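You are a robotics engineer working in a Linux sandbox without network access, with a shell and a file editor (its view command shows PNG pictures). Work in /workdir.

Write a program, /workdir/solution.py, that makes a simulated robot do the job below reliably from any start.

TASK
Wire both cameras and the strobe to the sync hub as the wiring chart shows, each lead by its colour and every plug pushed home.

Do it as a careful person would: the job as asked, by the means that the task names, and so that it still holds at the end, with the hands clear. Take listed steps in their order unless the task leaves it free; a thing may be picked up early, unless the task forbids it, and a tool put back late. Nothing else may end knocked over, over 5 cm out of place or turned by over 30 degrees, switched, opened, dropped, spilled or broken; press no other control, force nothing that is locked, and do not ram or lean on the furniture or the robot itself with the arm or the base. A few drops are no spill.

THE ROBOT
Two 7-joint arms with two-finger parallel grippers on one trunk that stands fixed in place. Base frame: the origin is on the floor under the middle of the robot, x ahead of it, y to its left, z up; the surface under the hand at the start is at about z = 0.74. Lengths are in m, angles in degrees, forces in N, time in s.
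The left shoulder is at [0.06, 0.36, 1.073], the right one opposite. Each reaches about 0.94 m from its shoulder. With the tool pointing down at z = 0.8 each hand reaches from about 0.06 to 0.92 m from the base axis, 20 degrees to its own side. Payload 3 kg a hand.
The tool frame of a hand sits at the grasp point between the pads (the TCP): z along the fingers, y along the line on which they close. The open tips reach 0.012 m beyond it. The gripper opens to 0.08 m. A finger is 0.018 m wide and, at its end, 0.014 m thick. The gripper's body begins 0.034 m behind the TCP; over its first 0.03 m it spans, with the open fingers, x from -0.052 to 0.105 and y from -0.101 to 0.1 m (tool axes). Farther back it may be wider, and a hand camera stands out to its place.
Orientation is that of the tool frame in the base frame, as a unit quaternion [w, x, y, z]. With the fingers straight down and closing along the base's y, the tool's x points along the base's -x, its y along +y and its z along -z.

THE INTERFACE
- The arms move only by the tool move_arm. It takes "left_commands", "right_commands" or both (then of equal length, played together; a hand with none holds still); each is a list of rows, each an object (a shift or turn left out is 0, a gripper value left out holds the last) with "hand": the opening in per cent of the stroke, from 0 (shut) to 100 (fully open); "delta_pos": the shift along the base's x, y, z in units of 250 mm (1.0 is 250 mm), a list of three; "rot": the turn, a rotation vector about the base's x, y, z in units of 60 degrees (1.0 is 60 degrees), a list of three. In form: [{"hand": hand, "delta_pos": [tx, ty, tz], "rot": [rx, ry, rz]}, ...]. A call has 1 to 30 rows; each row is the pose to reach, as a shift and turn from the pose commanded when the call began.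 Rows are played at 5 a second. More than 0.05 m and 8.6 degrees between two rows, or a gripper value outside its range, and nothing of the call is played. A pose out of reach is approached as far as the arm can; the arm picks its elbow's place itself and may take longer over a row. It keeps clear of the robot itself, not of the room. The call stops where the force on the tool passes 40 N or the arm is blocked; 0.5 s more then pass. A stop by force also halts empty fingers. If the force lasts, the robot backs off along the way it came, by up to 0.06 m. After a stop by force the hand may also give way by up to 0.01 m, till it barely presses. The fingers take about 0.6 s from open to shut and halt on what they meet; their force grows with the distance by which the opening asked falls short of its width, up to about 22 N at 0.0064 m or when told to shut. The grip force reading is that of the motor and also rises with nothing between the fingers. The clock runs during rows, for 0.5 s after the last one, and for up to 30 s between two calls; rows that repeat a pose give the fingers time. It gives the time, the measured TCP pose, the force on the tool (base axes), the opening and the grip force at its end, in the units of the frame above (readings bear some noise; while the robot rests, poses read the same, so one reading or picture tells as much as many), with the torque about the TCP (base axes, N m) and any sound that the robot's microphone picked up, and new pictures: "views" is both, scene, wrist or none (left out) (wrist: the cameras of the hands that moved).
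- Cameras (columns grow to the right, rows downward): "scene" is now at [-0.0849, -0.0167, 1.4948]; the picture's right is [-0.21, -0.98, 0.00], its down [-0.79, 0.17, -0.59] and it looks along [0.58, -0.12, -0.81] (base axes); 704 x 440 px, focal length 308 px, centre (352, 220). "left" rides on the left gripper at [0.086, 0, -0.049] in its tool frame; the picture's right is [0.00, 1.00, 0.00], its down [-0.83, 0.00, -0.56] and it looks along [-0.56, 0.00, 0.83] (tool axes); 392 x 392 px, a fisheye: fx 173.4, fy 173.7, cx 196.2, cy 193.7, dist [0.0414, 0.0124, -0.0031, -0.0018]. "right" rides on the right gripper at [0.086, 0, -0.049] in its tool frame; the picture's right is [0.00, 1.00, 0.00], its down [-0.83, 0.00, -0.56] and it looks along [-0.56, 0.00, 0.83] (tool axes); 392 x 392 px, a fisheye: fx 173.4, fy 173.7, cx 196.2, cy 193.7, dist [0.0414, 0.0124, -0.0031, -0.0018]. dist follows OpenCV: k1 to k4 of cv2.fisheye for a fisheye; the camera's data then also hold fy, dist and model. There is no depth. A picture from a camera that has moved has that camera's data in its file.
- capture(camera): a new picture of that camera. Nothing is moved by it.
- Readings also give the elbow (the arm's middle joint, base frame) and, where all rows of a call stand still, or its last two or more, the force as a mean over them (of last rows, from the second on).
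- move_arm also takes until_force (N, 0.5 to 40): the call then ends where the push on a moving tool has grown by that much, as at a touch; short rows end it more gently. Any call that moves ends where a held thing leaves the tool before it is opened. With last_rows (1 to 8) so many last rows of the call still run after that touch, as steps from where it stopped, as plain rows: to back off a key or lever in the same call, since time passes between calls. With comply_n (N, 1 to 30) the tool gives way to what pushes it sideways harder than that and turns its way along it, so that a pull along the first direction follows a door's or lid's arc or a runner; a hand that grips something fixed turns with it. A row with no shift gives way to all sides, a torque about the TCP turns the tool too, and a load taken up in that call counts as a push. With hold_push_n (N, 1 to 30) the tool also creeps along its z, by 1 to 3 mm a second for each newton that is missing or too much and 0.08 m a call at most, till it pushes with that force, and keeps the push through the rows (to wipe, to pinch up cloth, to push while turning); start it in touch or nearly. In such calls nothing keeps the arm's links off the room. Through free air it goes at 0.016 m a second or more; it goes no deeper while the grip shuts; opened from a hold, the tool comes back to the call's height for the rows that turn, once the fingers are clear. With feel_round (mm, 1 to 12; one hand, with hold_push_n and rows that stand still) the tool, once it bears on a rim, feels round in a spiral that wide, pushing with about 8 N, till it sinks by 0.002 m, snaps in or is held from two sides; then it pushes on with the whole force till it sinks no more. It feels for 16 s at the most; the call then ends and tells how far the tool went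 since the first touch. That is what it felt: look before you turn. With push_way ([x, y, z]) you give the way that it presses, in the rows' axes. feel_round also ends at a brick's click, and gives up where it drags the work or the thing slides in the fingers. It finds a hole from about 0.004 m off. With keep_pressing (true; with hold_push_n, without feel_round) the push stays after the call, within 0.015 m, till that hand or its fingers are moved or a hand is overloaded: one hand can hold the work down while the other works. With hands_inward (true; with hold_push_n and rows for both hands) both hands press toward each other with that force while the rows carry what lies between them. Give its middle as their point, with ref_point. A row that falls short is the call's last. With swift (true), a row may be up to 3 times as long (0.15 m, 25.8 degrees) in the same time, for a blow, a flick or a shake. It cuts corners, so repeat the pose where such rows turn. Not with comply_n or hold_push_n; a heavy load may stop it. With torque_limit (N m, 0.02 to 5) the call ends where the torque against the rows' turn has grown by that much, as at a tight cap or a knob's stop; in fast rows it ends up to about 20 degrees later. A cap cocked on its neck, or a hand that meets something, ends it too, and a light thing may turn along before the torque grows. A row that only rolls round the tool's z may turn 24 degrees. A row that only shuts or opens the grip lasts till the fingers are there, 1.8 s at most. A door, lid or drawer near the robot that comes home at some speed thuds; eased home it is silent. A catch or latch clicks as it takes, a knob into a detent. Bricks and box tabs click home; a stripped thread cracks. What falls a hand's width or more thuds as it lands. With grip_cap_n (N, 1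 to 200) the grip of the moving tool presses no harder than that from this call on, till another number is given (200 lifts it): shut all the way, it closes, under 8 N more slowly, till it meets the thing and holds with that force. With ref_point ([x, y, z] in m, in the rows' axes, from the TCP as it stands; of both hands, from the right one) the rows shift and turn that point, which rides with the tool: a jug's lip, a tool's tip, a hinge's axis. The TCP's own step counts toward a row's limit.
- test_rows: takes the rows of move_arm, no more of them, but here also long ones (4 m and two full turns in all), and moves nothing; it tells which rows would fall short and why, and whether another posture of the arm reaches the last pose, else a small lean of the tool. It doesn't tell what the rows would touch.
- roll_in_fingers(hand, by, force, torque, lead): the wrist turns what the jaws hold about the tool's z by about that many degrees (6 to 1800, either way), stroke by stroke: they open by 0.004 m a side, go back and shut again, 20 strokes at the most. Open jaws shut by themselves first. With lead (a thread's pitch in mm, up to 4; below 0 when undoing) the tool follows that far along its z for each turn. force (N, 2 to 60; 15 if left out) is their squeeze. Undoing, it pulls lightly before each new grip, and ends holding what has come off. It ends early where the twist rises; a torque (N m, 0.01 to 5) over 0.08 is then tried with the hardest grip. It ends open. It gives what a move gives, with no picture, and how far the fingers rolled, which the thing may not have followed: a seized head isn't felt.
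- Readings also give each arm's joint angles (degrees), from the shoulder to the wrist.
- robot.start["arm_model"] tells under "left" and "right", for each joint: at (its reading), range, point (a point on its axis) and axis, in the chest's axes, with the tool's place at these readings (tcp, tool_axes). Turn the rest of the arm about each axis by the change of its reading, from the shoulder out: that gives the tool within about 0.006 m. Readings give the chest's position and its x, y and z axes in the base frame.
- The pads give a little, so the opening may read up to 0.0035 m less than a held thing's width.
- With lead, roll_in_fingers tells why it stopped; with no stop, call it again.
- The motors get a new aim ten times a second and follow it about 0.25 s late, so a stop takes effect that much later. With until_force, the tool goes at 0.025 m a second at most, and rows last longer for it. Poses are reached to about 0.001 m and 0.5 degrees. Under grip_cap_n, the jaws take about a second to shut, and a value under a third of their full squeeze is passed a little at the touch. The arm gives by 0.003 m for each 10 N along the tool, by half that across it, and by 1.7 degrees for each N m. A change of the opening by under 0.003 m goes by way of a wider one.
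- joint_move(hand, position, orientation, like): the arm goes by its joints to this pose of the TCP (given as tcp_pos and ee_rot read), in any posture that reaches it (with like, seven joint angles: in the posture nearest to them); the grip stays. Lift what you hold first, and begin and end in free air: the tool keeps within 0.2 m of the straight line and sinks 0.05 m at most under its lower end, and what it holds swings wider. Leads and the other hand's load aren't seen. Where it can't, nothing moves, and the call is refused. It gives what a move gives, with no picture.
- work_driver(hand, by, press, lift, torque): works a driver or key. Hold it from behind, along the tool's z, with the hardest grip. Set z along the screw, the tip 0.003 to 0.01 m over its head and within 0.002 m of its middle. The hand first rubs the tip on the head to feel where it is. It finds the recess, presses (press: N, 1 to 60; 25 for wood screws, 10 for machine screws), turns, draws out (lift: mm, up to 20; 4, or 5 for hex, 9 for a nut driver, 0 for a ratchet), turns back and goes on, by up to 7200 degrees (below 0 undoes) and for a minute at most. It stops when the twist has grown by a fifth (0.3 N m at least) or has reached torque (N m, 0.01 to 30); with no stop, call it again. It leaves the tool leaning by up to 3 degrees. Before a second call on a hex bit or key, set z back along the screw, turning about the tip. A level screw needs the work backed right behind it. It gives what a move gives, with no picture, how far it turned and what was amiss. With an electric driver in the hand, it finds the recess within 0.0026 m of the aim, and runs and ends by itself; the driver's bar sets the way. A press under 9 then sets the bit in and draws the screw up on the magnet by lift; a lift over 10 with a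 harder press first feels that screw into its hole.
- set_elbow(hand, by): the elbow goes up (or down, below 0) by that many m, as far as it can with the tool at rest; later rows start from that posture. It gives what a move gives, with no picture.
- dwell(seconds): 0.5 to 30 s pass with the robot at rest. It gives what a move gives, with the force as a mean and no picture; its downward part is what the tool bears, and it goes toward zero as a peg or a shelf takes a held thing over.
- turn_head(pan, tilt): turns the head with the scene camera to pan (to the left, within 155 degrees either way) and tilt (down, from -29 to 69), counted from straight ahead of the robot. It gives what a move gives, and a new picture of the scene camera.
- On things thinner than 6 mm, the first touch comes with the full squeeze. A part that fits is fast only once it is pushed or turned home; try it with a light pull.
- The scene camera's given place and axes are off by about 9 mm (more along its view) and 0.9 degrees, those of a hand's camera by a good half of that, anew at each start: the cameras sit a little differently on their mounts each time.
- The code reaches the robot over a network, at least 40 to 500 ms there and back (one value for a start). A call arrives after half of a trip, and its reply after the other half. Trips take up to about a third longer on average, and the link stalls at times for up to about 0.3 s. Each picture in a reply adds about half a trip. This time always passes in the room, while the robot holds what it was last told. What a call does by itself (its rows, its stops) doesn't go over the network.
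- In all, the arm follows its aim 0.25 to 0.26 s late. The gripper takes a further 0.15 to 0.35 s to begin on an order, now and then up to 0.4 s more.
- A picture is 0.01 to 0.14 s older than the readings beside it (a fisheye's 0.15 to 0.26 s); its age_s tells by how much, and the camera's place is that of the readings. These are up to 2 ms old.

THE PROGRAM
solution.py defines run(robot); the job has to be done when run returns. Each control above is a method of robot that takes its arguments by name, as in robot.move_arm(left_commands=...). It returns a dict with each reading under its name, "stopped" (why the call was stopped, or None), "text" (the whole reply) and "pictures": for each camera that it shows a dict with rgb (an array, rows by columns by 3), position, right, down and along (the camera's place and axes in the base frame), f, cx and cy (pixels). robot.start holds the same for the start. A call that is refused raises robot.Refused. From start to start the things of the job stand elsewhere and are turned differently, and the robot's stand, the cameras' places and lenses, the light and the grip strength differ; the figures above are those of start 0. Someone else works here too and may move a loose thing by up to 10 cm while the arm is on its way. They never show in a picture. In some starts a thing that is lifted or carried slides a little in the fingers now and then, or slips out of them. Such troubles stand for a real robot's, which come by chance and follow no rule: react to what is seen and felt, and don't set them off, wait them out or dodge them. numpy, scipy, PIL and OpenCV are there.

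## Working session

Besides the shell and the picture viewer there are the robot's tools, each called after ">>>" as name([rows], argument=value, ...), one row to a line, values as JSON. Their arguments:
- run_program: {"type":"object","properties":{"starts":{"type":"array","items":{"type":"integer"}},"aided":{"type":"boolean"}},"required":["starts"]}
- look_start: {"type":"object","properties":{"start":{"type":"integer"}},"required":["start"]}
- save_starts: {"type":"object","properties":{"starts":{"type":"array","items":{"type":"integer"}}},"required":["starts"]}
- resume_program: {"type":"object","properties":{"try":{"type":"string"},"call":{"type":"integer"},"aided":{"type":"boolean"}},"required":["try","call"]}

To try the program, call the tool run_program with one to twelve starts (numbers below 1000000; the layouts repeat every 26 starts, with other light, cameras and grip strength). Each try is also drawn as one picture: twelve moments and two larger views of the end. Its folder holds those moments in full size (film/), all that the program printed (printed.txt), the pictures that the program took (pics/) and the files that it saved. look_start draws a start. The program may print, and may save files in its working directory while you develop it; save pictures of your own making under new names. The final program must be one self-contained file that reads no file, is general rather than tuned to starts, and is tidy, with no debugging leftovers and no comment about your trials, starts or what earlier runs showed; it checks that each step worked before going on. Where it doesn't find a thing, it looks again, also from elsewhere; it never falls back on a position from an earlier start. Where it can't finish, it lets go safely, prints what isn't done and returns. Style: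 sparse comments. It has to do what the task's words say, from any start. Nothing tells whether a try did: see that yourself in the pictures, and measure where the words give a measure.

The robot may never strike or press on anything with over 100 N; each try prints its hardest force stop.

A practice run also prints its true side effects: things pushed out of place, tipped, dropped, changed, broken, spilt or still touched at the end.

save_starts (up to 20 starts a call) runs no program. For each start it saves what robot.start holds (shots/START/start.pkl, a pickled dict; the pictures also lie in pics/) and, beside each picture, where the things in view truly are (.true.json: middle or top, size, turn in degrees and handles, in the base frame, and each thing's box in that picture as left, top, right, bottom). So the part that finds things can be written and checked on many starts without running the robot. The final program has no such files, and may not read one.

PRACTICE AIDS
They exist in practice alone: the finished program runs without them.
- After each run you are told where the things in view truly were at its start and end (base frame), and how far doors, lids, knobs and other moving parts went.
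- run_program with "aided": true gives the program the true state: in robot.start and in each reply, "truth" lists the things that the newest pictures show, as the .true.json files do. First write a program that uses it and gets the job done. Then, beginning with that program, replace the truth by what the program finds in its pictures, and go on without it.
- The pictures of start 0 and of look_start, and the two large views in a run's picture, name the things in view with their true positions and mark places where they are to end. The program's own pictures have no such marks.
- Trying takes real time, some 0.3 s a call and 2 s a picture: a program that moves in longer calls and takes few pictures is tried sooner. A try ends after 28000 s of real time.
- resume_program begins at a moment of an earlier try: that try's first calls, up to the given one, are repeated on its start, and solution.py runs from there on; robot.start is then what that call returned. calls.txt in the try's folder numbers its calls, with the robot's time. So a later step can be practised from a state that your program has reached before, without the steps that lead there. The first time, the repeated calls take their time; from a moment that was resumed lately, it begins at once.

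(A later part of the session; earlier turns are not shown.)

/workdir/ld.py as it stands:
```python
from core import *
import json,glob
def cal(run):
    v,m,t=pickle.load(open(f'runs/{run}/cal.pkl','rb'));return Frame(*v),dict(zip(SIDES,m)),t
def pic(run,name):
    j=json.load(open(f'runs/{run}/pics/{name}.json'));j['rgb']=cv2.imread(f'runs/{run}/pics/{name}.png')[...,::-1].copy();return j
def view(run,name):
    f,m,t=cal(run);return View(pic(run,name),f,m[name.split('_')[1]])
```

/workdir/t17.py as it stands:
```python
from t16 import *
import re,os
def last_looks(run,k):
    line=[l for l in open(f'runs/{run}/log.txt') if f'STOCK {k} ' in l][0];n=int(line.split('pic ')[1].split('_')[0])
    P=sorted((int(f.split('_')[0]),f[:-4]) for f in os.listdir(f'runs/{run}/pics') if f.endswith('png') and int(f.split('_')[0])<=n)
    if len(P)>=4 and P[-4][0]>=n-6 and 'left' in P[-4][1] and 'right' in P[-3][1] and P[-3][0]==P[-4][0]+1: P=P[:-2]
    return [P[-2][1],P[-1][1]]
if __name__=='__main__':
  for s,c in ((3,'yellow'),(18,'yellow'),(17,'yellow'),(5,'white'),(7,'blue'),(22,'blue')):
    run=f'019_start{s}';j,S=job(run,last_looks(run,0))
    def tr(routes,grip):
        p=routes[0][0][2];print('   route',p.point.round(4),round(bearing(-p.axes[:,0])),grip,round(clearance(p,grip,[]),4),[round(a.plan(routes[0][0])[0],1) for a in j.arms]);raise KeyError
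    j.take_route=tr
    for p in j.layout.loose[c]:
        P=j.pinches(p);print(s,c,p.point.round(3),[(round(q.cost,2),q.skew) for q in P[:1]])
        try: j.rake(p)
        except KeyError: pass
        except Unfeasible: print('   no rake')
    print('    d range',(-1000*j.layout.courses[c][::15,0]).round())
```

```bash
cd /workdir && sed -n 60,190p runs/033_start108/calls.txt | cut -c1-150; cat mont.py; cat t20.py; cat devlib.py | head -80
```

```text
60 150.3 s joint_move
61 150.5 s capture
62 150.8 s capture
63 163.1 s joint_move
64 165.0 s joint_move
65 166.3 s move_arm
66 167.8 s move_arm
67 171.7 s move_arm
68 174.0 s move_arm
69 174.9 s move_arm
70 176.6 s move_arm
71 178.8 s move_arm
72 180.9 s joint_move
73 183.1 s joint_move
74 183.4 s capture
75 183.7 s capture
76 197.8 s joint_move
77 199.8 s joint_move
78 201.3 s move_arm
79 201.5 s capture
80 203.2 s move_arm
81 207.2 s move_arm
82 208.1 s move_arm
83 210.2 s move_arm
84 220.3 s move_arm
85 222.2 s move_arm
86 224.1 s move_arm
87 227.2 s joint_move
88 229.5 s joint_move
89 229.7 s capture
90 230.0 s capture
91 241.3 s joint_move
92 244.3 s joint_move
93 245.9 s move_arm
94 246.2 s capture
95 247.8 s move_arm
96 248.0 s capture
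97 250.9 s move_arm
98 254.9 s move_arm
99 256.4 s move_arm
100 264.3 s move_arm
101 265.4 s move_arm
102 270.2 s move_arm
103 271.6 s move_arm
104 273.5 s move_arm
105 277.1 s joint_move
106 279.7 s joint_move
107 279.9 s capture
108 280.2 s capture
109 290.5 s joint_move
110 292.9 s joint_move
111 294.4 s move_arm
112 294.6 s capture
113 296.3 s move_arm
114 300.2 s move_arm
115 302.1 s move_arm
116 307.3 s move_arm
117 309.0 s move_arm
118 310.7 s move_arm
119 313.0 s joint_move
120 315.7 s joint_move
121 315.9 s capture
122 316.1 s capture
123 324.2 s joint_move
124 326.3 s joint_move
125 327.9 s move_arm
126 328.1 s capture
127 329.8 s move_arm
128 330.0 s capture
129 333.0 s move_arm
130 336.7 s move_arm
131 338.4 s move_arm
132 360.2 s move_arm
133 363.0 s move_arm
134 364.8 s move_arm
135 367.3 s move_arm
136 376.3 s move_arm
137 378.6 s move_arm
138 380.3 s move_arm
139 382.4 s move_arm
140 384.8 s joint_move
141 387.3 s joint_move
142 387.5 s capture
143 387.8 s capture
144 394.3 s joint_move
145 396.5 s joint_move
146 396.7 s capture
147 397.0 s capture
148 405.4 s joint_move
149 408.2 s joint_move
150 409.8 s move_arm
151 409.9 s capture
152 411.6 s move_arm
153 415.7 s move_arm
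154 416.6 s move_arm
155 418.3 s move_arm
156 427.2 s move_arm
157 428.9 s move_arm
158 430.8 s move_arm
159 433.8 s joint_move
160 436.0 s joint_move
161 436.2 s capture
162 436.4 s capture
163 444.4 s joint_move
164 446.7 s joint_move
165 448.9 s move_arm
166 449.1 s capture
167 450.7 s move_arm
168 450.9 s capture
169 453.9 s move_arm
170 457.6 s move_arm
171 459.1 s move_arm
172 468.5 s move_arm
173 470.2 s move_arm
174 472.3 s move_arm
175 478.1 s move_arm
176 479.8 s move_arm
177 481.9 s move_arm
178 484.1 s joint_move
179 486.8 s joint_move
180 486.9 s capture
181 487.2 s capture
182 501.9 s joint_move
183 505.7 s joint_move
184 507.4 s move_arm
185 507.6 s capture
186 509.2 s move_arm
187 509.4 s capture
188 511.8 s move_arm
189 513.3 s move_arm
190 517.1 s joint_move
import sys,cv2,numpy as np
# mont.py out cols scale files...   hand pictures are turned upright
out,cols,s=sys.argv[1],int(sys.argv[2]),float(sys.argv[3])
ims=[]
for f in sys.argv[4:]:
    im=cv2.imread(f)
    if im.shape[:2]==(392,392): im=im[::-1,::-1]
    im=cv2.resize(im,None,fx=s,fy=s,interpolation=cv2.INTER_CUBIC if s>1 else cv2.INTER_AREA)
    cv2.putText(im,f.split('/')[-1][:-4],(3,14),0,.5,(0,255,255),1)
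    ims.append(im)
H=max(i.shape[0] for i in ims);W=max(i.shape[1] for i in ims)
ims=[cv2.copyMakeBorder(i,0,H-i.shape[0],0,W-i.shape[1],0) for i in ims]
while len(ims)%cols: ims.append(ims[0]*0)
cv2.imwrite(out,np.vstack([np.hstack(ims[i:i+cols]) for i in range(0,len(ims),cols)]))
from t17 import *
def plan(j,S,name,n=3):
    L=j.layout;im=drawstock(S,L);t=time.time();o=j.order();txt=f"{name} {''.join(c[0] for c in o)}"
    class Done(Exception): pass
    cur={}
    def tr(routes,grip):
        if min([a.plan(p)[0] for a in j.arms for p,_ in routes],default=np.inf)==np.inf: cur['x']=cur.get('x',0)+1;raise Unfeasible
        raise Done
    j.take_route=tr
    for nm in('pinch','rake','move_plug'):
        def w(*a,f=getattr(j,nm),nm=nm): cur['a']=(nm,a);return f(*a)
        setattr(j,nm,w)
    try:
        for c in o:
            for s in j.steps(c):
                cur.pop('a',0);txt+=f' {s[0].__name__[:4]}:{s[1].colour[0]}'
                try: s[0](*s[1:])
                except Unfeasible: txt+='x'
    except Done:
        cv2.circle(im,px(s[1].point),8,(255,255,255),1)
        if len(s)>2: drawzone(im,s[2])
        if 'a' in cur:
            nm,a=cur['a'];C=L.courses[s[1].colour]
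            p,sh={'pinch':lambda:(a[1].point,a[3].point-a[1].point),'rake':lambda:(a[1].point,a[2]),'move_plug':lambda:(a[0].point,a[1].point-a[0].point)}[nm]()
            i=np.linalg.norm((C-p)[:,:2],axis=1).argmin();m=dragged(C,i,(sh*[1,1,0])[None])[0]
            cv2.arrowedLine(im,px(p),px(p+sh),(0,0,0),2);cv2.polylines(im,[np.int32([px(q) for q in m])],False,(0,0,0),1);txt+=' '+nm
    txt+=f" x{cur.get('x',0)}";label(im,txt);print(txt,round(time.time()-t,1));return cv2.resize(im,None,fx=.68,fy=.68,interpolation=cv2.INTER_AREA)
def sheet3(ims):
    while len(ims)%3: ims.append(0*ims[0])
    cam.save('v/a.png',np.vstack([np.hstack(ims[i:i+3]) for i in range(0,len(ims),3)]))
if __name__=='__main__':
    ims=[]
    for a in sys.argv[1:]:
        r,s,ks=a.split(':')
        for k in ks.split(','):
            run=f'{r}_start{s}';ims.append(plan(*job(run,last_looks(run,int(k))),f'{s}/{k}'))
    sheet3(ims)


import pickle
PIN_=dict(red=.012,blue=.012,yellow=.013,green=.013,white=.009)
def true_plugs(reply,frame):
    o=[]
    for t in reply.get('truth',[]):
        if t['name'].endswith(' plug'):
            col=t['name'].split()[0]
            a=np.radians(t['yaw']+90);e=np.radians(t['tilt']-90);d=np.array([np.cos(a)*np.cos(e),np.sin(a)*np.cos(e),np.sin(e)])
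            c=frame.point(np.array(t['centre'])+d*(.01-PIN_[col])/2);d=d@frame.axes
            o.append((col,c,bearing(d),t['tilt']-90))
    return o
def pack(p): return {k:(cv2.imencode('.png',v)[1] if k=='rgb' else v) for k,v in p.items()}
def unpack(p): return {k:(cv2.imdecode(v,1) if k=='rgb' else v) for k,v in p.items()}
def rgbmap(S,M):
    d=[np.where(s.view.sees(M.points),np.linalg.norm(M.points-s.view.position,axis=2),9) for s in S]
    ims=[s.view.sample(M.points) for s in S];return np.where((d[0]<d[1])[...,None],*ims)
def px(p): return (int(round((.3595-p[1])*1000)),int(round((.0195-p[0])*1000)))
def drawstock(S,L):
    im=rgbmap(S,L.bench)[40:360,30:860].clip(0,255).astype(np.uint8)[::-1,::-1].copy()
    for c in L.courses:
        for p in L.courses[c][::8]: cv2.circle(im,px(p),1,(255,0,255),-1)
    for p in L.loose_plugs(): cv2.circle(im,px(p.point),3,(0,0,0),-1)
    return im
def drawzone(im,depth):
    cv2.polylines(im,[np.int32([px((-d,y)) for d,y in zip(depth,SPAN)])],False,(0,255,255),1)
def label(im,t,row=0): cv2.putText(im,t,(5,312-18*row),0,.55,(255,255,255),3);cv2.putText(im,t,(5,312-18*row),0,.55,(0,0,0),1)
```

```bash
cd /workdir && cat src/f_layout.py; cat devhook.py; cat dev.sh
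```

```text
# The leads' layout

SPAN = np.arange(-0.5, 0.39, 0.005)


def obstacles(colour):
    return [layer for layer in (*LEADS, "tips") if layer != colour]


def arc_lengths(course):
    return np.concatenate([[0], np.linalg.norm(np.diff(course, axis=0), axis=1).cumsum()])


def nearest_index(course, point):
    return np.linalg.norm(course - point, axis=1).argmin()


def intrusion(points, keep_out):
    """How deep points lie in a zone before the devices, given as its depth along SPAN."""
    depth = np.interp(points[..., 1], SPAN, keep_out)
    return np.clip(depth + points[..., 0], 0, depth)


def overhang(x):
    """A cost that grows toward the bench's front edge and beyond."""
    return 150 * np.maximum(BENCH_EDGE + 0.04 - x, 0)


def distances(points, others):
    """From each point to the nearest of the others, seen from above."""
    others = np.vstack([np.reshape(others, (-1, 3)), [9, 9, 9]])
    return KDTree(others[:, :2]).query(points[..., :2])[0]


def dragged(course, index, shifts):
    """A loose cable's course after each shift of one of its points: the near parts follow, the far ones trail."""
    arc = arc_lengths(course)
    lag = 2.5 * (arc - arc[index]) ** 2 / (np.linalg.norm(shifts, axis=1, keepdims=True) + 1e-6)
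    links = np.diff(course + np.maximum(1 - lag, 0)[..., None] * shifts[:, None], axis=1)
    links *= (np.diff(arc) / (np.linalg.norm(links, axis=2) + 1e-9))[..., None]
    moved = np.pad(links.cumsum(axis=1), ((0, 0), (1, 0), (0, 0)))
    return moved + (course[index] + shifts - moved[:, index])[:, None]


class Layout:
    """Which sockets are filled, where the other plugs lie and how the cables run."""

    def __init__(self, sockets, frame, sightings):
        self.sockets, self.frame = sockets, frame
        self.bench = Map(sightings, height=CABLE / 2)
        self.filled = set()
        self.loose = {colour: [] for colour in LEADS}
        self.courses = {}

    def find_plugs(self, sightings, maps, visited):
        """Add the plugs that show on the maps or in the sockets visited so far. Tells whether all are found."""
        for colour, known in self.loose.items():
            self.filled |= {y for y in self.sockets[colour] if y in visited and shows_in_socket(colour, y, sightings)}
            for layers in maps:
                if len(known) < len(self.vacant(colour)):
                    places = [plug.point for plug in known + self.seated(colour)]
                    known += [plug for plug in layers.plugs(colour)
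                              if not any(lines_up(plug.point, place, sightings) for place in places)]
            del known[len(self.vacant(colour)):]
        return len(self.filled) + len(self.loose_plugs()) == 2 * len(LEADS)

    def trace_cables(self):
        self.bench.add_tips(self.loose_plugs())
        self.courses = {colour: self.bench.trace(colour, self.ends(colour)) for colour in LEADS}

    def vacant(self, colour):
        return [y for y in self.sockets[colour] if y not in self.filled]

    def seated(self, colour):
        return [socket_plug(colour, y) for y in self.sockets[colour] if y in self.filled]

    def loose_plugs(self, but=None):
        return [plug for colour, plugs in self.loose.items() if colour != but for plug in plugs]

    def tips(self, colour):
        return [plug.point + along * direction(plug.heading) for plug in self.loose[colour] for along in (0.012, 0.025)]

    def other_leads(self, colour):
        return np.vstack([np.vstack([self.courses[other], *self.tips(other)]) for other in LEADS if other != colour])

    def untouched(self):
        return [colour for colour in LEADS if not self.seated(colour)]

    def anchors(self, colour):
        return [plug.point - 0.025 * X for plug in self.seated(colour)]

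    def ends(self, colour):
        return self.anchors(colour) + [plug.point for plug in self.loose[colour]]

    def other_end(self, plug):
        """Where the cable ends that starts at this plug, as far as known."""
        ends = [end for end in self.ends(plug.colour) if np.linalg.norm(end - plug.point) > 0.03]
        return ends[0] if ends else plug.point - LEADS[plug.colour].length * direction(plug.heading)

    def socket_for(self, plug):
        """The lead's left end goes to its left socket, so that the cable makes a plain loop."""
        vacant = self.vacant(plug.colour)
        return max(vacant) if plug.point[1] > self.other_end(plug)[1] else min(vacant)

    def side(self, plug):
        """1 for a plug that goes to its lead's left socket, else -1."""
        return 1 if self.socket_for(plug) == max(self.sockets[plug.colour]) else -1

    def burden(self, colour):
        """How many loose leads lie across this one."""
        return sum(self.bench.lies_under(self.courses, colour, other) for other in self.untouched() if other != colour)

    def crowding(self, plug):
        """How much of other leads lies on a plug or where the fingers go."""
        across = np.arange(-0.026, 0.0261, 0.002)
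        points = plug.point + grid(np.arange(-0.016, 0.0091, 0.002), across) @ plug.axes.T
        cover = np.average(self.bench.read(points, obstacles(plug.colour)).mean(axis=0), weights=0.04 - np.abs(across))
        fingers = plug.point + grid([-0.012, -0.004, 0.004], [-0.022, -0.012, 0.012, 0.022]) @ plug.axes.T
        neighbours = [other.point + along * direction(other.heading)
                      for other in self.loose_plugs(but=plug.colour) for along in (-0.012, 0, 0.012, 0.022)]
        return cover + 0.2 * ramp(distances(fingers, neighbours).min(), 0.012, 0.008)

    def keep_out(self, coming=None):
        """The zone that the finished loops take up, with that of a lead to come.

        A loose lead in it would get hooked round the loop on the way to its own sockets.
        """
        depth = np.zeros_like(SPAN)
        for colour, course in self.courses.items():
            if len(course) and not self.vacant(colour):
                beside = np.abs(SPAN[:, None] - course[:, 1]) < 0.015
                depth = np.maximum(depth, (beside * (0.008 - course[:, 0])).max(axis=1))
        if coming:
            left, right = self.sockets[coming]
            across = (SPAN - (left + right) / 2) / ((left - right) / 2 + 0.025)
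            depth = np.maximum(depth, LOOP_DEPTH * np.sqrt(np.maximum(1 - np.abs(across) ** 3, 0)))
        return depth

    def intruding_part(self, colour, keep_out):
        """The middle of the stretch of a lead that lies in a zone, or None."""
        course = self.courses[colour]
        depths = intrusion(course, keep_out)
        for tip in self.tips(colour) if len(course) else []:
            end = nearest_index(course, tip)
            depths[end] = max(depths[end], intrusion(tip, keep_out) - 0.005)
        if depths.max(initial=0) < 0.006:
            return None
        stretches, _ = ndimage.label(depths > 0)
        weights = depths * (stretches == stretches[depths.argmax()])
        return course[round(np.average(np.arange(len(course)), weights=weights))]

    def cramped(self, points):
        """Above 0 where a hand would be too close under its own shoulder and the other cannot reach."""
        x, y, _ = np.moveaxis(self.frame.origin + points @ self.frame.axes.T, -1, 0)
        from_shoulder = np.hypot(x - SHOULDER[0], np.minimum(np.abs(y) - SHOULDER[1], 0))
        return ramp(from_shoulder, 0.35, 0.3) * ramp(np.abs(y), 0.19, 0.25)

    def place_cost(self, colour, points):
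        """How poor a place each point is for a plug that is still to be taken."""
        x, y = points[..., 0], points[..., 1]
        cost = ramp(distances(points, self.other_leads(colour)), 0.035, 0.01)
        cost += ramp(distances(points, [plug.point for plug in self.loose_plugs(but=colour)]), 0.05, 0.03)
        cost += 5 * ramp(x, -0.125, 0.0) + 4 * ramp(x, -0.25, -0.29) + 4 * ramp(np.abs(y + 0.05), 0.37, 0.43)
        for anchor in self.anchors(colour):
            cost += 5 * ramp(np.linalg.norm(points - anchor, axis=-1) - LEADS[colour].length, -0.05, -0.01)
        return cost + 4 * self.cramped(points)

    def free_place(self, plug, y):
        """The plug at a good place on the open bench near y."""
        places = grid(np.arange(-0.25, -0.134, 0.005), y + np.arange(-0.06, 0.061, 0.015)).reshape(-1, 3)
        cost = self.place_cost(plug.colour, places) + 10 * np.abs(places[:, 1] - y) + 3 * np.abs(places[:, 0] + 0.16)
        cost += 30 * intrusion(places, self.keep_out())
        return plug._replace(point=places[cost.argmin()] + LEADS[plug.colour].height / 2 * Z, pitch=0.0)

    def aftermath(self, plug):
        """The drawbacks of taking this plug first: its lead is dragged or, worse, shoved, maybe out of reach."""
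        course = self.courses[plug.colour]
        if self.seated(plug.colour) or len(course) < 20:
            return 0
        socket = socket_plug(plug.colour, self.socket_for(plug)).point
        span = np.linalg.norm(self.other_end(plug) - socket) / LEADS[plug.colour].length
        index = nearest_index(course, plug.point)
        moved = dragged(course, index, np.array([socket - 0.025 * X - course[index]]) * [1, 1, 0])[0]
        return max(span - 1, 0) + 6 * max(0.9 - span, 0) + 4 * self.cramped(moved[0 if 2 * index > len(course) else -1])

    def holds(self, colour):
        """Places on a cable's bare, resting part, as (index in its course, the cable's bearing there)."""
        course = self.courses[colour]
        if len(course) < 20:
            return []
        bare = (distances(course, self.ends(colour)) > 0.036) & (distances(course, self.anchors(colour)) > 0.11)
        bare &= self.bench.read(course, [colour]) > 0.3
        return [(i, bearing(course[i + 4] - course[i - 4])) for i in range(4, len(course) - 4) if bare[i]]

    def best_move(self, spot, index, keep_out, targets=None):
        """The cost and shift of the tidiest move of a lead, held at one point, that shifts a spot and clears a zone."""
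        colour, course = spot.colour, self.courses[spot.colour]
        arc, held, anchors = arc_lengths(course), course[index], self.anchors(colour)
        if targets is None:
            targets = grid(np.arange(-0.23, -0.095, 0.01), held[1] + np.arange(-0.12, 0.121, 0.02), held[2])
        targets = np.reshape(targets, (-1, 3))
        shifts = targets - held
        moved = dragged(course, index, shifts)
        focus = nearest_index(course, spot.point)
        cost = 3 * ramp(np.linalg.norm(moved[:, focus] - course[focus], axis=1), 0.04, 0)
        cost += 4 * np.linalg.norm(shifts, axis=1) + 3 * self.cramped(targets)
        cost += self.place_cost(colour, moved[:, [-1] if anchors else [0, -1]]).sum(axis=1)
        for end, far_end in ((0, -1), (-1, 0)):
            length = abs(arc[end] - arc[index])
            shove = np.linalg.norm(course[end] - held) - np.linalg.norm(course[end] - targets, axis=1)
            cost += (25 if anchors and end == 0 else 50) * np.maximum(shove, 0) * ramp(length, 0.06, 0.2)
            # Once let go, a short end swings into line with the long one.
            line = targets - moved[:, far_end]
            swing = (length + 0.025) * ramp(length, 0.16, 0.12) * line[:, 0] / (np.linalg.norm(line, axis=1) + 1e-9)
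            cost += overhang(targets[:, 0] + swing)
        for anchor in anchors:
            cost += 50 * ramp(np.linalg.norm(targets - anchor, axis=1) / arc[index], 0.9, 1.2)
        lying = slice(index * len(anchors), None, 4)
        cost += self.mess(colour, moved[:, lying], keep_out) + self.ploughing(colour, course[lying], moved[:, lying])
        return cost.min(), shifts[cost.argmin()]

    def mess(self, colour, courses, keep_out):
        """How badly a cable would lie on each of several courses."""
        depths = intrusion(courses, ndimage.maximum_filter1d(keep_out + 0.025 * (keep_out > 0), 7))
        cost = 50 * depths.max(axis=1) + 60 * depths.mean(axis=1) + overhang(courses[..., 0].min(axis=1))
        cost += 2 * ramp(distances(courses, self.other_leads(colour)), 0.015, 0.005).mean(axis=1)
        for plug in self.loose_plugs(but=colour):
            cost += ramp(np.linalg.norm((courses - plug.point)[..., :2], axis=2).min(axis=1), 0.03, 0.012)
        return cost

    def ploughing(self, colour, course, moved):
        """The danger that a cable, on its way to each of several courses, shoves loose leads off the bench."""
        cost = np.zeros(len(moved))
        halfway, travel = (course + moved) / 2, course[:, 0] - moved[..., 0]
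        for other in self.untouched():
            points = self.courses[other][::4]
            if other != colour and len(points):
                beside = np.abs(halfway[..., 1:2] - points[:, 1]) < 0.03 + np.abs(halfway - course)[..., 1:2]
                ahead = beside & (points[:, 0] < course[:, :1] + 0.01)
                shoves = ahead * np.minimum(points[:, 0] - moved[..., :1] + 0.025, travel[..., None])
                outermost = points[:, 0].min()
                cost += 1.5 * (overhang(outermost - shoves.max(axis=(1, 2), initial=0)) - overhang(outermost))
        return cost


# ---- dev hook
Arm.force=property(lambda self: np.array(self.reading[self.side + "_force"]) @ self.frame.axes)
import time as _time, traceback as _tb
np.set_printoptions(precision=4,suppress=True,linewidth=170)
_S={'truth':[], 'n':0, 'clock':0,'log':open('log.txt','w'),'dump':[]}
def _log(*a):
    print(f"[{_S['n']} t={_S['clock']:.0f}]",*a,file=_S['log'],flush=True)
class _Proxy:
    def __init__(s,r): s._r=r;s.start=r.start;s.Refused=r.Refused
    def __getattr__(s,name):
        f=getattr(s._r,name)
        def g(**k):
            r=f(**k);_S['n']+=1
            _S['clock']=r.get('clock',_S['clock'])
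            if r.get('truth'): _S['truth']=r['truth']
            if r.get('stopped') and 'as was asked' not in r['stopped'] and 'it sank' not in r['stopped']: _log('   stopped',name,r['stopped'][:150])
            for line in r['text'].split('\n'):
                if any(w in line for w in('heard',)): _log('   text',line[:260])
            return r
        return g
def _lastpic():
    import glob
    return max([f[5:-4] for f in glob.glob('pics/*.png')],default='',key=lambda s:(int(s.split('_')[0]),s))
def _near(col,pt,frame):
    T=[t for t in true_plugs({'truth':_S['truth']},frame) if t[0]==col]
    return min(T,key=lambda t:np.linalg.norm(t[1]-pt)) if T else None
def _fmt(a):
    if isinstance(a,Plug): return f"<{a.colour} {a.point} h{a.heading:.0f} p{a.pitch:.0f} s{a.score:.2f}>"
    if isinstance(a,Arm): return a.side
    if isinstance(a,Grasp): return f"G(f{int(a.flipped)} l{a.lean} {a.offset})"
    if isinstance(a,Pose): return f"P({a.point} yaw{bearing(-a.axes[:,0]):.0f})"
    if isinstance(a,(list,tuple)): return '['+' '.join(map(_fmt,a[:6]))+']'
    if isinstance(a,(Sighting,Map,np.ndarray)): return '.'
    return str(a)[:60]
def _flush():
    if 'im' in _S: label(_S['im'],_S['txt']);cv2.imwrite(f"stock{_S['k']:02d}.jpg",_S['im'][...,::-1])
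_li=Layout.__init__
def _l(self,a,b,S): _S['S']=S;_li(self,a,b,S)
Layout.__init__=_l
def _wrap(name):
    f=getattr(Job,name)
    def g(self,*a,**k):
        t=_time.process_time()
        if name not in('take_stock','shut_on','set_down','carry','push_home','grip_plug'): _log(name,*map(_fmt,a))
        if name=='set_down': cv2.circle(_S['im'],px(a[1].point),5,(0,0,0),2);_S['acts'][-1].append(('down',tuple(a[1])))
        if name=='lay_down': cv2.drawMarker(_S['im'],px(a[1].point),(0,0,0),0,12,2);_S['acts'][-1].append(('lay',tuple(a[1])))
        if name=='pinch': cv2.drawMarker(_S['im'],px(a[3].point),(0,0,0),1,10,1)
        if name in('pinch','rake','move_plug'): _S['txt']+=' '+name[0];_S['acts'][-1].append((name,))
        if name in('draw_out','plug_in','move_closer'):
            _S['txt']+=f' {name[:4]}:{a[0].colour[0]}';cv2.circle(_S['im'],px(a[0].point),8,(255,255,255),1);_S['acts'][-1].append((name,a[0].colour))
            if name=='draw_out': drawzone(_S['im'],a[1])
        try: r=f(self,*a,**k)
        except Unfeasible as e: _S['txt']+='x';_log('  unfeasible',name,e,f'{_time.process_time()-t:.1f}s');raise
        except Trouble as e:
            if not getattr(e,'seen',0): _log('  TROUBLE',name,e,*([a[0].side,a[0].opening,_fmt(a[0].pose),'F',a[0].force.round(1),a[0].joints] if a and isinstance(a[0],Arm) else []),*[_fmt(x) for x in a[1:2] if isinstance(x,Pose)],'pic',_lastpic())
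            if not getattr(e,'seen',0): _S['txt']+=' !'+str(e)[:40]
            e.seen=1;raise
        if name=='take_stock':
            _flush();_S['k']=_S.get('k',-1)+1;L=self.layout;_S['im']=drawstock(_S['S'],L);_S['txt']=f"{_S['k']} "
            _S.setdefault('courses',[]).append(L.courses);_S.setdefault('acts',[]).append([])
            pickle.dump((_S['courses'],_S['acts']),open('courses.pkl','wb'))
            _log('STOCK',_S['k'],'home',len(L.filled),f'{_time.process_time()-t:.1f}s','pic',_lastpic())
            for c,ps in L.loose.items():
                for p in ps:
                    n=_near(c,p.point,self.arms[0].frame)
                    _log('    ',_fmt(p),'' if n is None else f'err {1000*(p.point-n[1]).round(4)} {wrap(p.heading-n[2]):.0f}')
                if len(ps)<len(L.vacant(c)): _log('     MISSING',c)
        if name=='set_down' and 'cable' in a[2]: _log('  down',a[0].side,_fmt(a[1]),'open',round(a[0].opening,4),'off',(1000*(a[0].pose.point-a[1].point)).round(1))
        if name=='grip_plug': _log('  gripped',a[0].side,a[0].opening,_fmt(r))
        if name=='push_home': _log('  push',r,'off',(1000*(a[0].pose.point-a[2].point)).round(1),'open',a[0].opening)
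        return r
    g.__name__=name
    setattr(Job,name,g)
for _n in 'tip_over take_stock plug_in move_closer draw_out rake pinch move_plug grip_plug push_home lay_down press_again shut_on set_down carry'.split():
    if hasattr(Job,_n): _wrap(_n)
_sight=sight_plug
def sight_plug(expected,sightings,*a,**k):
    fr=_S['job'].arms[0].frame
    n=_near(expected.colour,expected.point,fr)
    _S['dump'].append((tuple(expected),[(pack(s.view.picture),s.view.position,s.view.axes) for s in sightings],n,_S['job'].tapes))
    pickle.dump(_S['dump'],open('closes.pkl','wb'))
    p=_sight(expected,sightings,*a,**k)
    if n: _log('  sight',_fmt(p),'err(along,across,up)',(1000*(p.point-n[1])@turn(Z,n[2])).round(1),f'h {wrap(p.heading-n[2]):.1f} p {p.pitch-n[3]:.1f}')
    else: _log('  sight',_fmt(p))
    return p
_centre=centre_on_cable
def centre_on_cable(pose,*a):
    p=_centre(pose,*a);_log('  centred by',(1000*(p.point-pose.point)).round(1));return p
_move=Arm.move
def _m(self,*p,**k):
    q=self.joints
    try: return _move(self,*p,**k)
    except Trouble as e:
        if 'short' in str(e): _log('  SHORT',_fmt(self.pose),_fmt(p[-1]),q,self.joints,self.reading['text'][:300].replace('\n',' | '))
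        raise
Arm.move=_m
_press=Arm.press
def _p(self,rows,**k):
    p=self.pose;r=_press(self,rows,**k);_log('   press',k,r,(1000*(self.pose.point-p.point)).round(1));return r
Arm.press=_p
_init=Job.__init__
def _i(self,robot): _init(self,robot);_S['job']=self
Job.__init__=_i
_run=run
def run(robot):
    try: _run(_Proxy(robot))
    except Exception: _log(_tb.format_exc());print(_tb.format_exc()[-600:])
    _flush();j=_S['job'];pickle.dump((j.arms[0].frame.values,[a.mount for a in j.arms],j.tapes),open('cal.pkl','wb'))
    T=true_plugs(robot.capture(camera='scene'),j.arms[0].frame)
    for t in sorted(T,key=lambda t:-t[1][1]): _log('FINAL',t[0],(1000*t[1]).round(1),round(t[2]),round(t[3]))
    _log('END')
_lg=Job.let_go
def _letgo(self,arm,opening=0.014):
    if abs(arm.force[0])>4:
        p,f=arm.pose,arm.force;arm.move(grip=min(max(arm.opening + FINGER_PLAY, arm.grip, opening), STROKE), hold=2)
        _log('   opened: F before',f.round(1),'after',arm.force.round(1),'moved',(1000*(arm.pose.point-p.point)).round(1))
        above = at_height(arm.pose, max(arm.pose.point[2] + 0.02, 0.115));arm.move(above, hover(above), step=0.03)
        _log('   off',(1000*(arm.pose.point-hover(above).point)).round(1))
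    else: _lg(self,arm,opening)
Job.let_go=_letgo
#!/bin/bash
./build.sh; cat src/*.py devlib.py devhook.py > solution.py; [ -n "$1" ] && echo "STEP_LIMIT=$1" >> solution.py; python -c "compile(open('solution.py').read(),'s','exec')"
```

```bash
cd /workdir && ls runs/033_start108/pics/*.png | sed 's/.*\///' | tr '\n' ' ' | cut -c1-2500; echo; cat t17.py
```

```text
000_left.png 000_right.png 000_scene.png 003_scene.png 007_left.png 009_left.png 012_left.png 014_left.png 017_left.png 023_right.png 025_right.png 028_right.png 030_right.png 033_right.png 039_left.png 040_right.png 045_right.png 059_left.png 060_right.png 065_right.png 077_left.png 078_right.png 092_left.png 094_right.png 099_left.png 1002_left.png 1003_right.png 1007_right.png 1009_right.png 1014_left.png 1015_right.png 1020_right.png 1022_right.png 111_left.png 112_right.png 117_right.png 119_right.png 132_left.png 133_right.png 138_right.png 148_left.png 149_right.png 154_right.png 156_right.png 172_left.png 173_right.png 176_left.png 177_right.png 182_left.png 193_left.png 194_right.png 198_right.png 201_right.png 214_left.png 215_right.png 220_right.png 222_right.png 227_left.png 228_right.png 233_right.png 235_right.png 248_left.png 249_right.png 253_right.png 256_right.png 261_left.png 262_right.png 266_right.png 269_right.png 274_left.png 275_right.png 279_right.png 282_right.png 287_left.png 288_right.png 292_right.png 294_right.png 300_left.png 301_right.png 305_right.png 307_right.png 313_left.png 314_right.png 318_right.png 320_right.png 325_left.png 326_right.png 331_left.png 333_left.png 347_left.png 348_right.png 352_right.png 354_right.png 367_left.png 368_right.png 372_right.png 374_right.png 379_left.png 380_right.png 385_right.png 387_right.png 400_left.png 401_right.png 405_left.png 407_left.png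 420_left.png 421_right.png 425_left.png 427_left.png 439_left.png 440_right.png 445_right.png 447_right.png 459_left.png 460_right.png 465_right.png 467_right.png 472_left.png 473_right.png 477_right.png 479_right.png 484_left.png 485_right.png 490_right.png 492_right.png 497_left.png 498_right.png 502_right.png 504_right.png 509_left.png 510_right.png 515_right.png 517_right.png 522_left.png 523_right.png 527_right.png 529_right.png 534_left.png 535_right.png 539_right.png 541_right.png 547_left.png 548_right.png 552_right.png 554_right.png 559_left.png 560_right.png 564_right.png 566_right.png 571_left.png 572_right.png 577_right.png 579_right.png 584_left.png 585_right.png 589_right.png 591_right.png 596_left.png 597_right.png 601_right.png 603_right.png 609_left.png 610_right.png 614_right.png 616_right.png 621_left.png 622_right.png 626_right.png 628_right.png 633_left.png 634_right.png 639_right.png 641_right.png 646_left.png 647_right.png 651_right.png 653_right.png 658_left.png 659_right.png 663_right.png 665_right.png 670_left.png 671

from t16 import *
import re,os
def last_looks(run,k):
    line=[l for l in open(f'runs/{run}/log.txt') if f'STOCK {k} ' in l][0];n=int(line.split('pic ')[1].split('_')[0])
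    P=sorted((int(f.split('_')[0]),f[:-4]) for f in os.listdir(f'runs/{run}/pics') if f.endswith('png') and int(f.split('_')[0])<=n)
    if len(P)>=4 and P[-4][0]>=n-6 and 'left' in P[-4][1] and 'right' in P[-3][1] and P[-3][0]==P[-4][0]+1: P=P[:-2]
    return [P[-2][1],P[-1][1]]
if __name__=='__main__':
  for s,c in ((3,'yellow'),(18,'yellow'),(17,'yellow'),(5,'white'),(7,'blue'),(22,'blue')):
    run=f'019_start{s}';j,S=job(run,last_looks(run,0))
    def tr(routes,grip):
        p=routes[0][0][2];print('   route',p.point.round(4),round(bearing(-p.axes[:,0])),grip,round(clearance(p,grip,[]),4),[round(a.plan(routes[0][0])[0],1) for a in j.arms]);raise KeyError
    j.take_route=tr
    for p in j.layout.loose[c]:
        P=j.pinches(p);print(s,c,p.point.round(3),[(round(q.cost,2),q.skew) for q in P[:1]])
        try: j.rake(p)
        except KeyError: pass
        except Unfeasible: print('   no rake')
    print('    d range',(-1000*j.layout.courses[c][::15,0]).round())
```

```bash
cd /workdir && P=runs/033_start108/pics; python mont.py v/a.png 3 1.3 $P/154_right.png $P/156_right.png $P/214_left.png $P/220_right.png $P/222_right.png $P/215_right.png $P/253_right.png $P/256_right.png $P/1022_right.png; cat t16.py
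```

```text
from ld import *
import cam,sys,time
class R:
    Refused=Exception
    start=pickle.load(open('shots/16/start.pkl','rb'))
SOCK={'white':LINKS['lamp'],'red':LINKS['data A'],'blue':LINKS['data B'],'yellow':LINKS['sync A'],'green':LINKS['sync B']}
def mkjob(S,f,felt=True):
    j=Job(R);j.sockets=SOCK
    for a in j.arms: a.frame=f
    j.felt={y:y for v in LINKS.values() for y in v} if felt else {}
    L=Layout(SOCK,f,S);L.find_plugs(S,[Map(S)],j.felt);L.trace_cables();j.layout=L
    return j
def job(run,names):
    f,m,t=cal(run);S=[Sighting(view(run,n),t) for n in names];return mkjob(S,f),S
def show(j,S,name):
    L=j.layout;im=drawstock(S,L);t=time.time();o=j.order()
    if not o:
        for c in LEADS: drawzone(im,Layout.keep_out(type('x',(),dict(courses={},sockets=SOCK))(),c))
        return im
    st=j.steps(o[0]);drawzone(im,L.keep_out(o[0]));s=st[0]
    txt=f"{name} {''.join(c[0] for c in o)} "+' '.join(f'{x[0].__name__[:4]}:{x[1].colour[0]}' for x in st[:5])
    cv2.circle(im,px(s[1].point),7,(255,255,255),1)
    if s[0].__name__=='draw_out':
        P=j.pinches(s[1])
        if P:
            p=P[0];tg,spin=L.moves(s[1].colour,p.index,p.along,s[2])[0]
            cv2.arrowedLine(im,px(L.courses[s[1].colour][p.index]),px(tg),(0,0,0),2);txt+=f' c{p.cost:.2f} sk{p.skew} sp{spin:.0f}'
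    label(im,txt);print(txt,round(time.time()-t,1));return im
def sheet(ims):
    if len(ims)%2: ims.append(0*ims[0])
    cam.save('v/a.png',np.vstack([np.hstack(ims[i:i+2]) for i in range(0,len(ims),2)]))
if __name__=='__main__':
    cases=pickle.load(open('cases.pkl','rb'));ims=[]
    for k,S in cases[:8]:
        ims.append(show(mkjob(S,Frame(.63,.03,.74,0),False),S,k[-7:]))
    ims.append(show(*job('016_start23',['398_left','399_right']),'end'))
    ims.append(show(*job('016_start23',['279_left','280_right']),'end'))
    sheet(ims)
```

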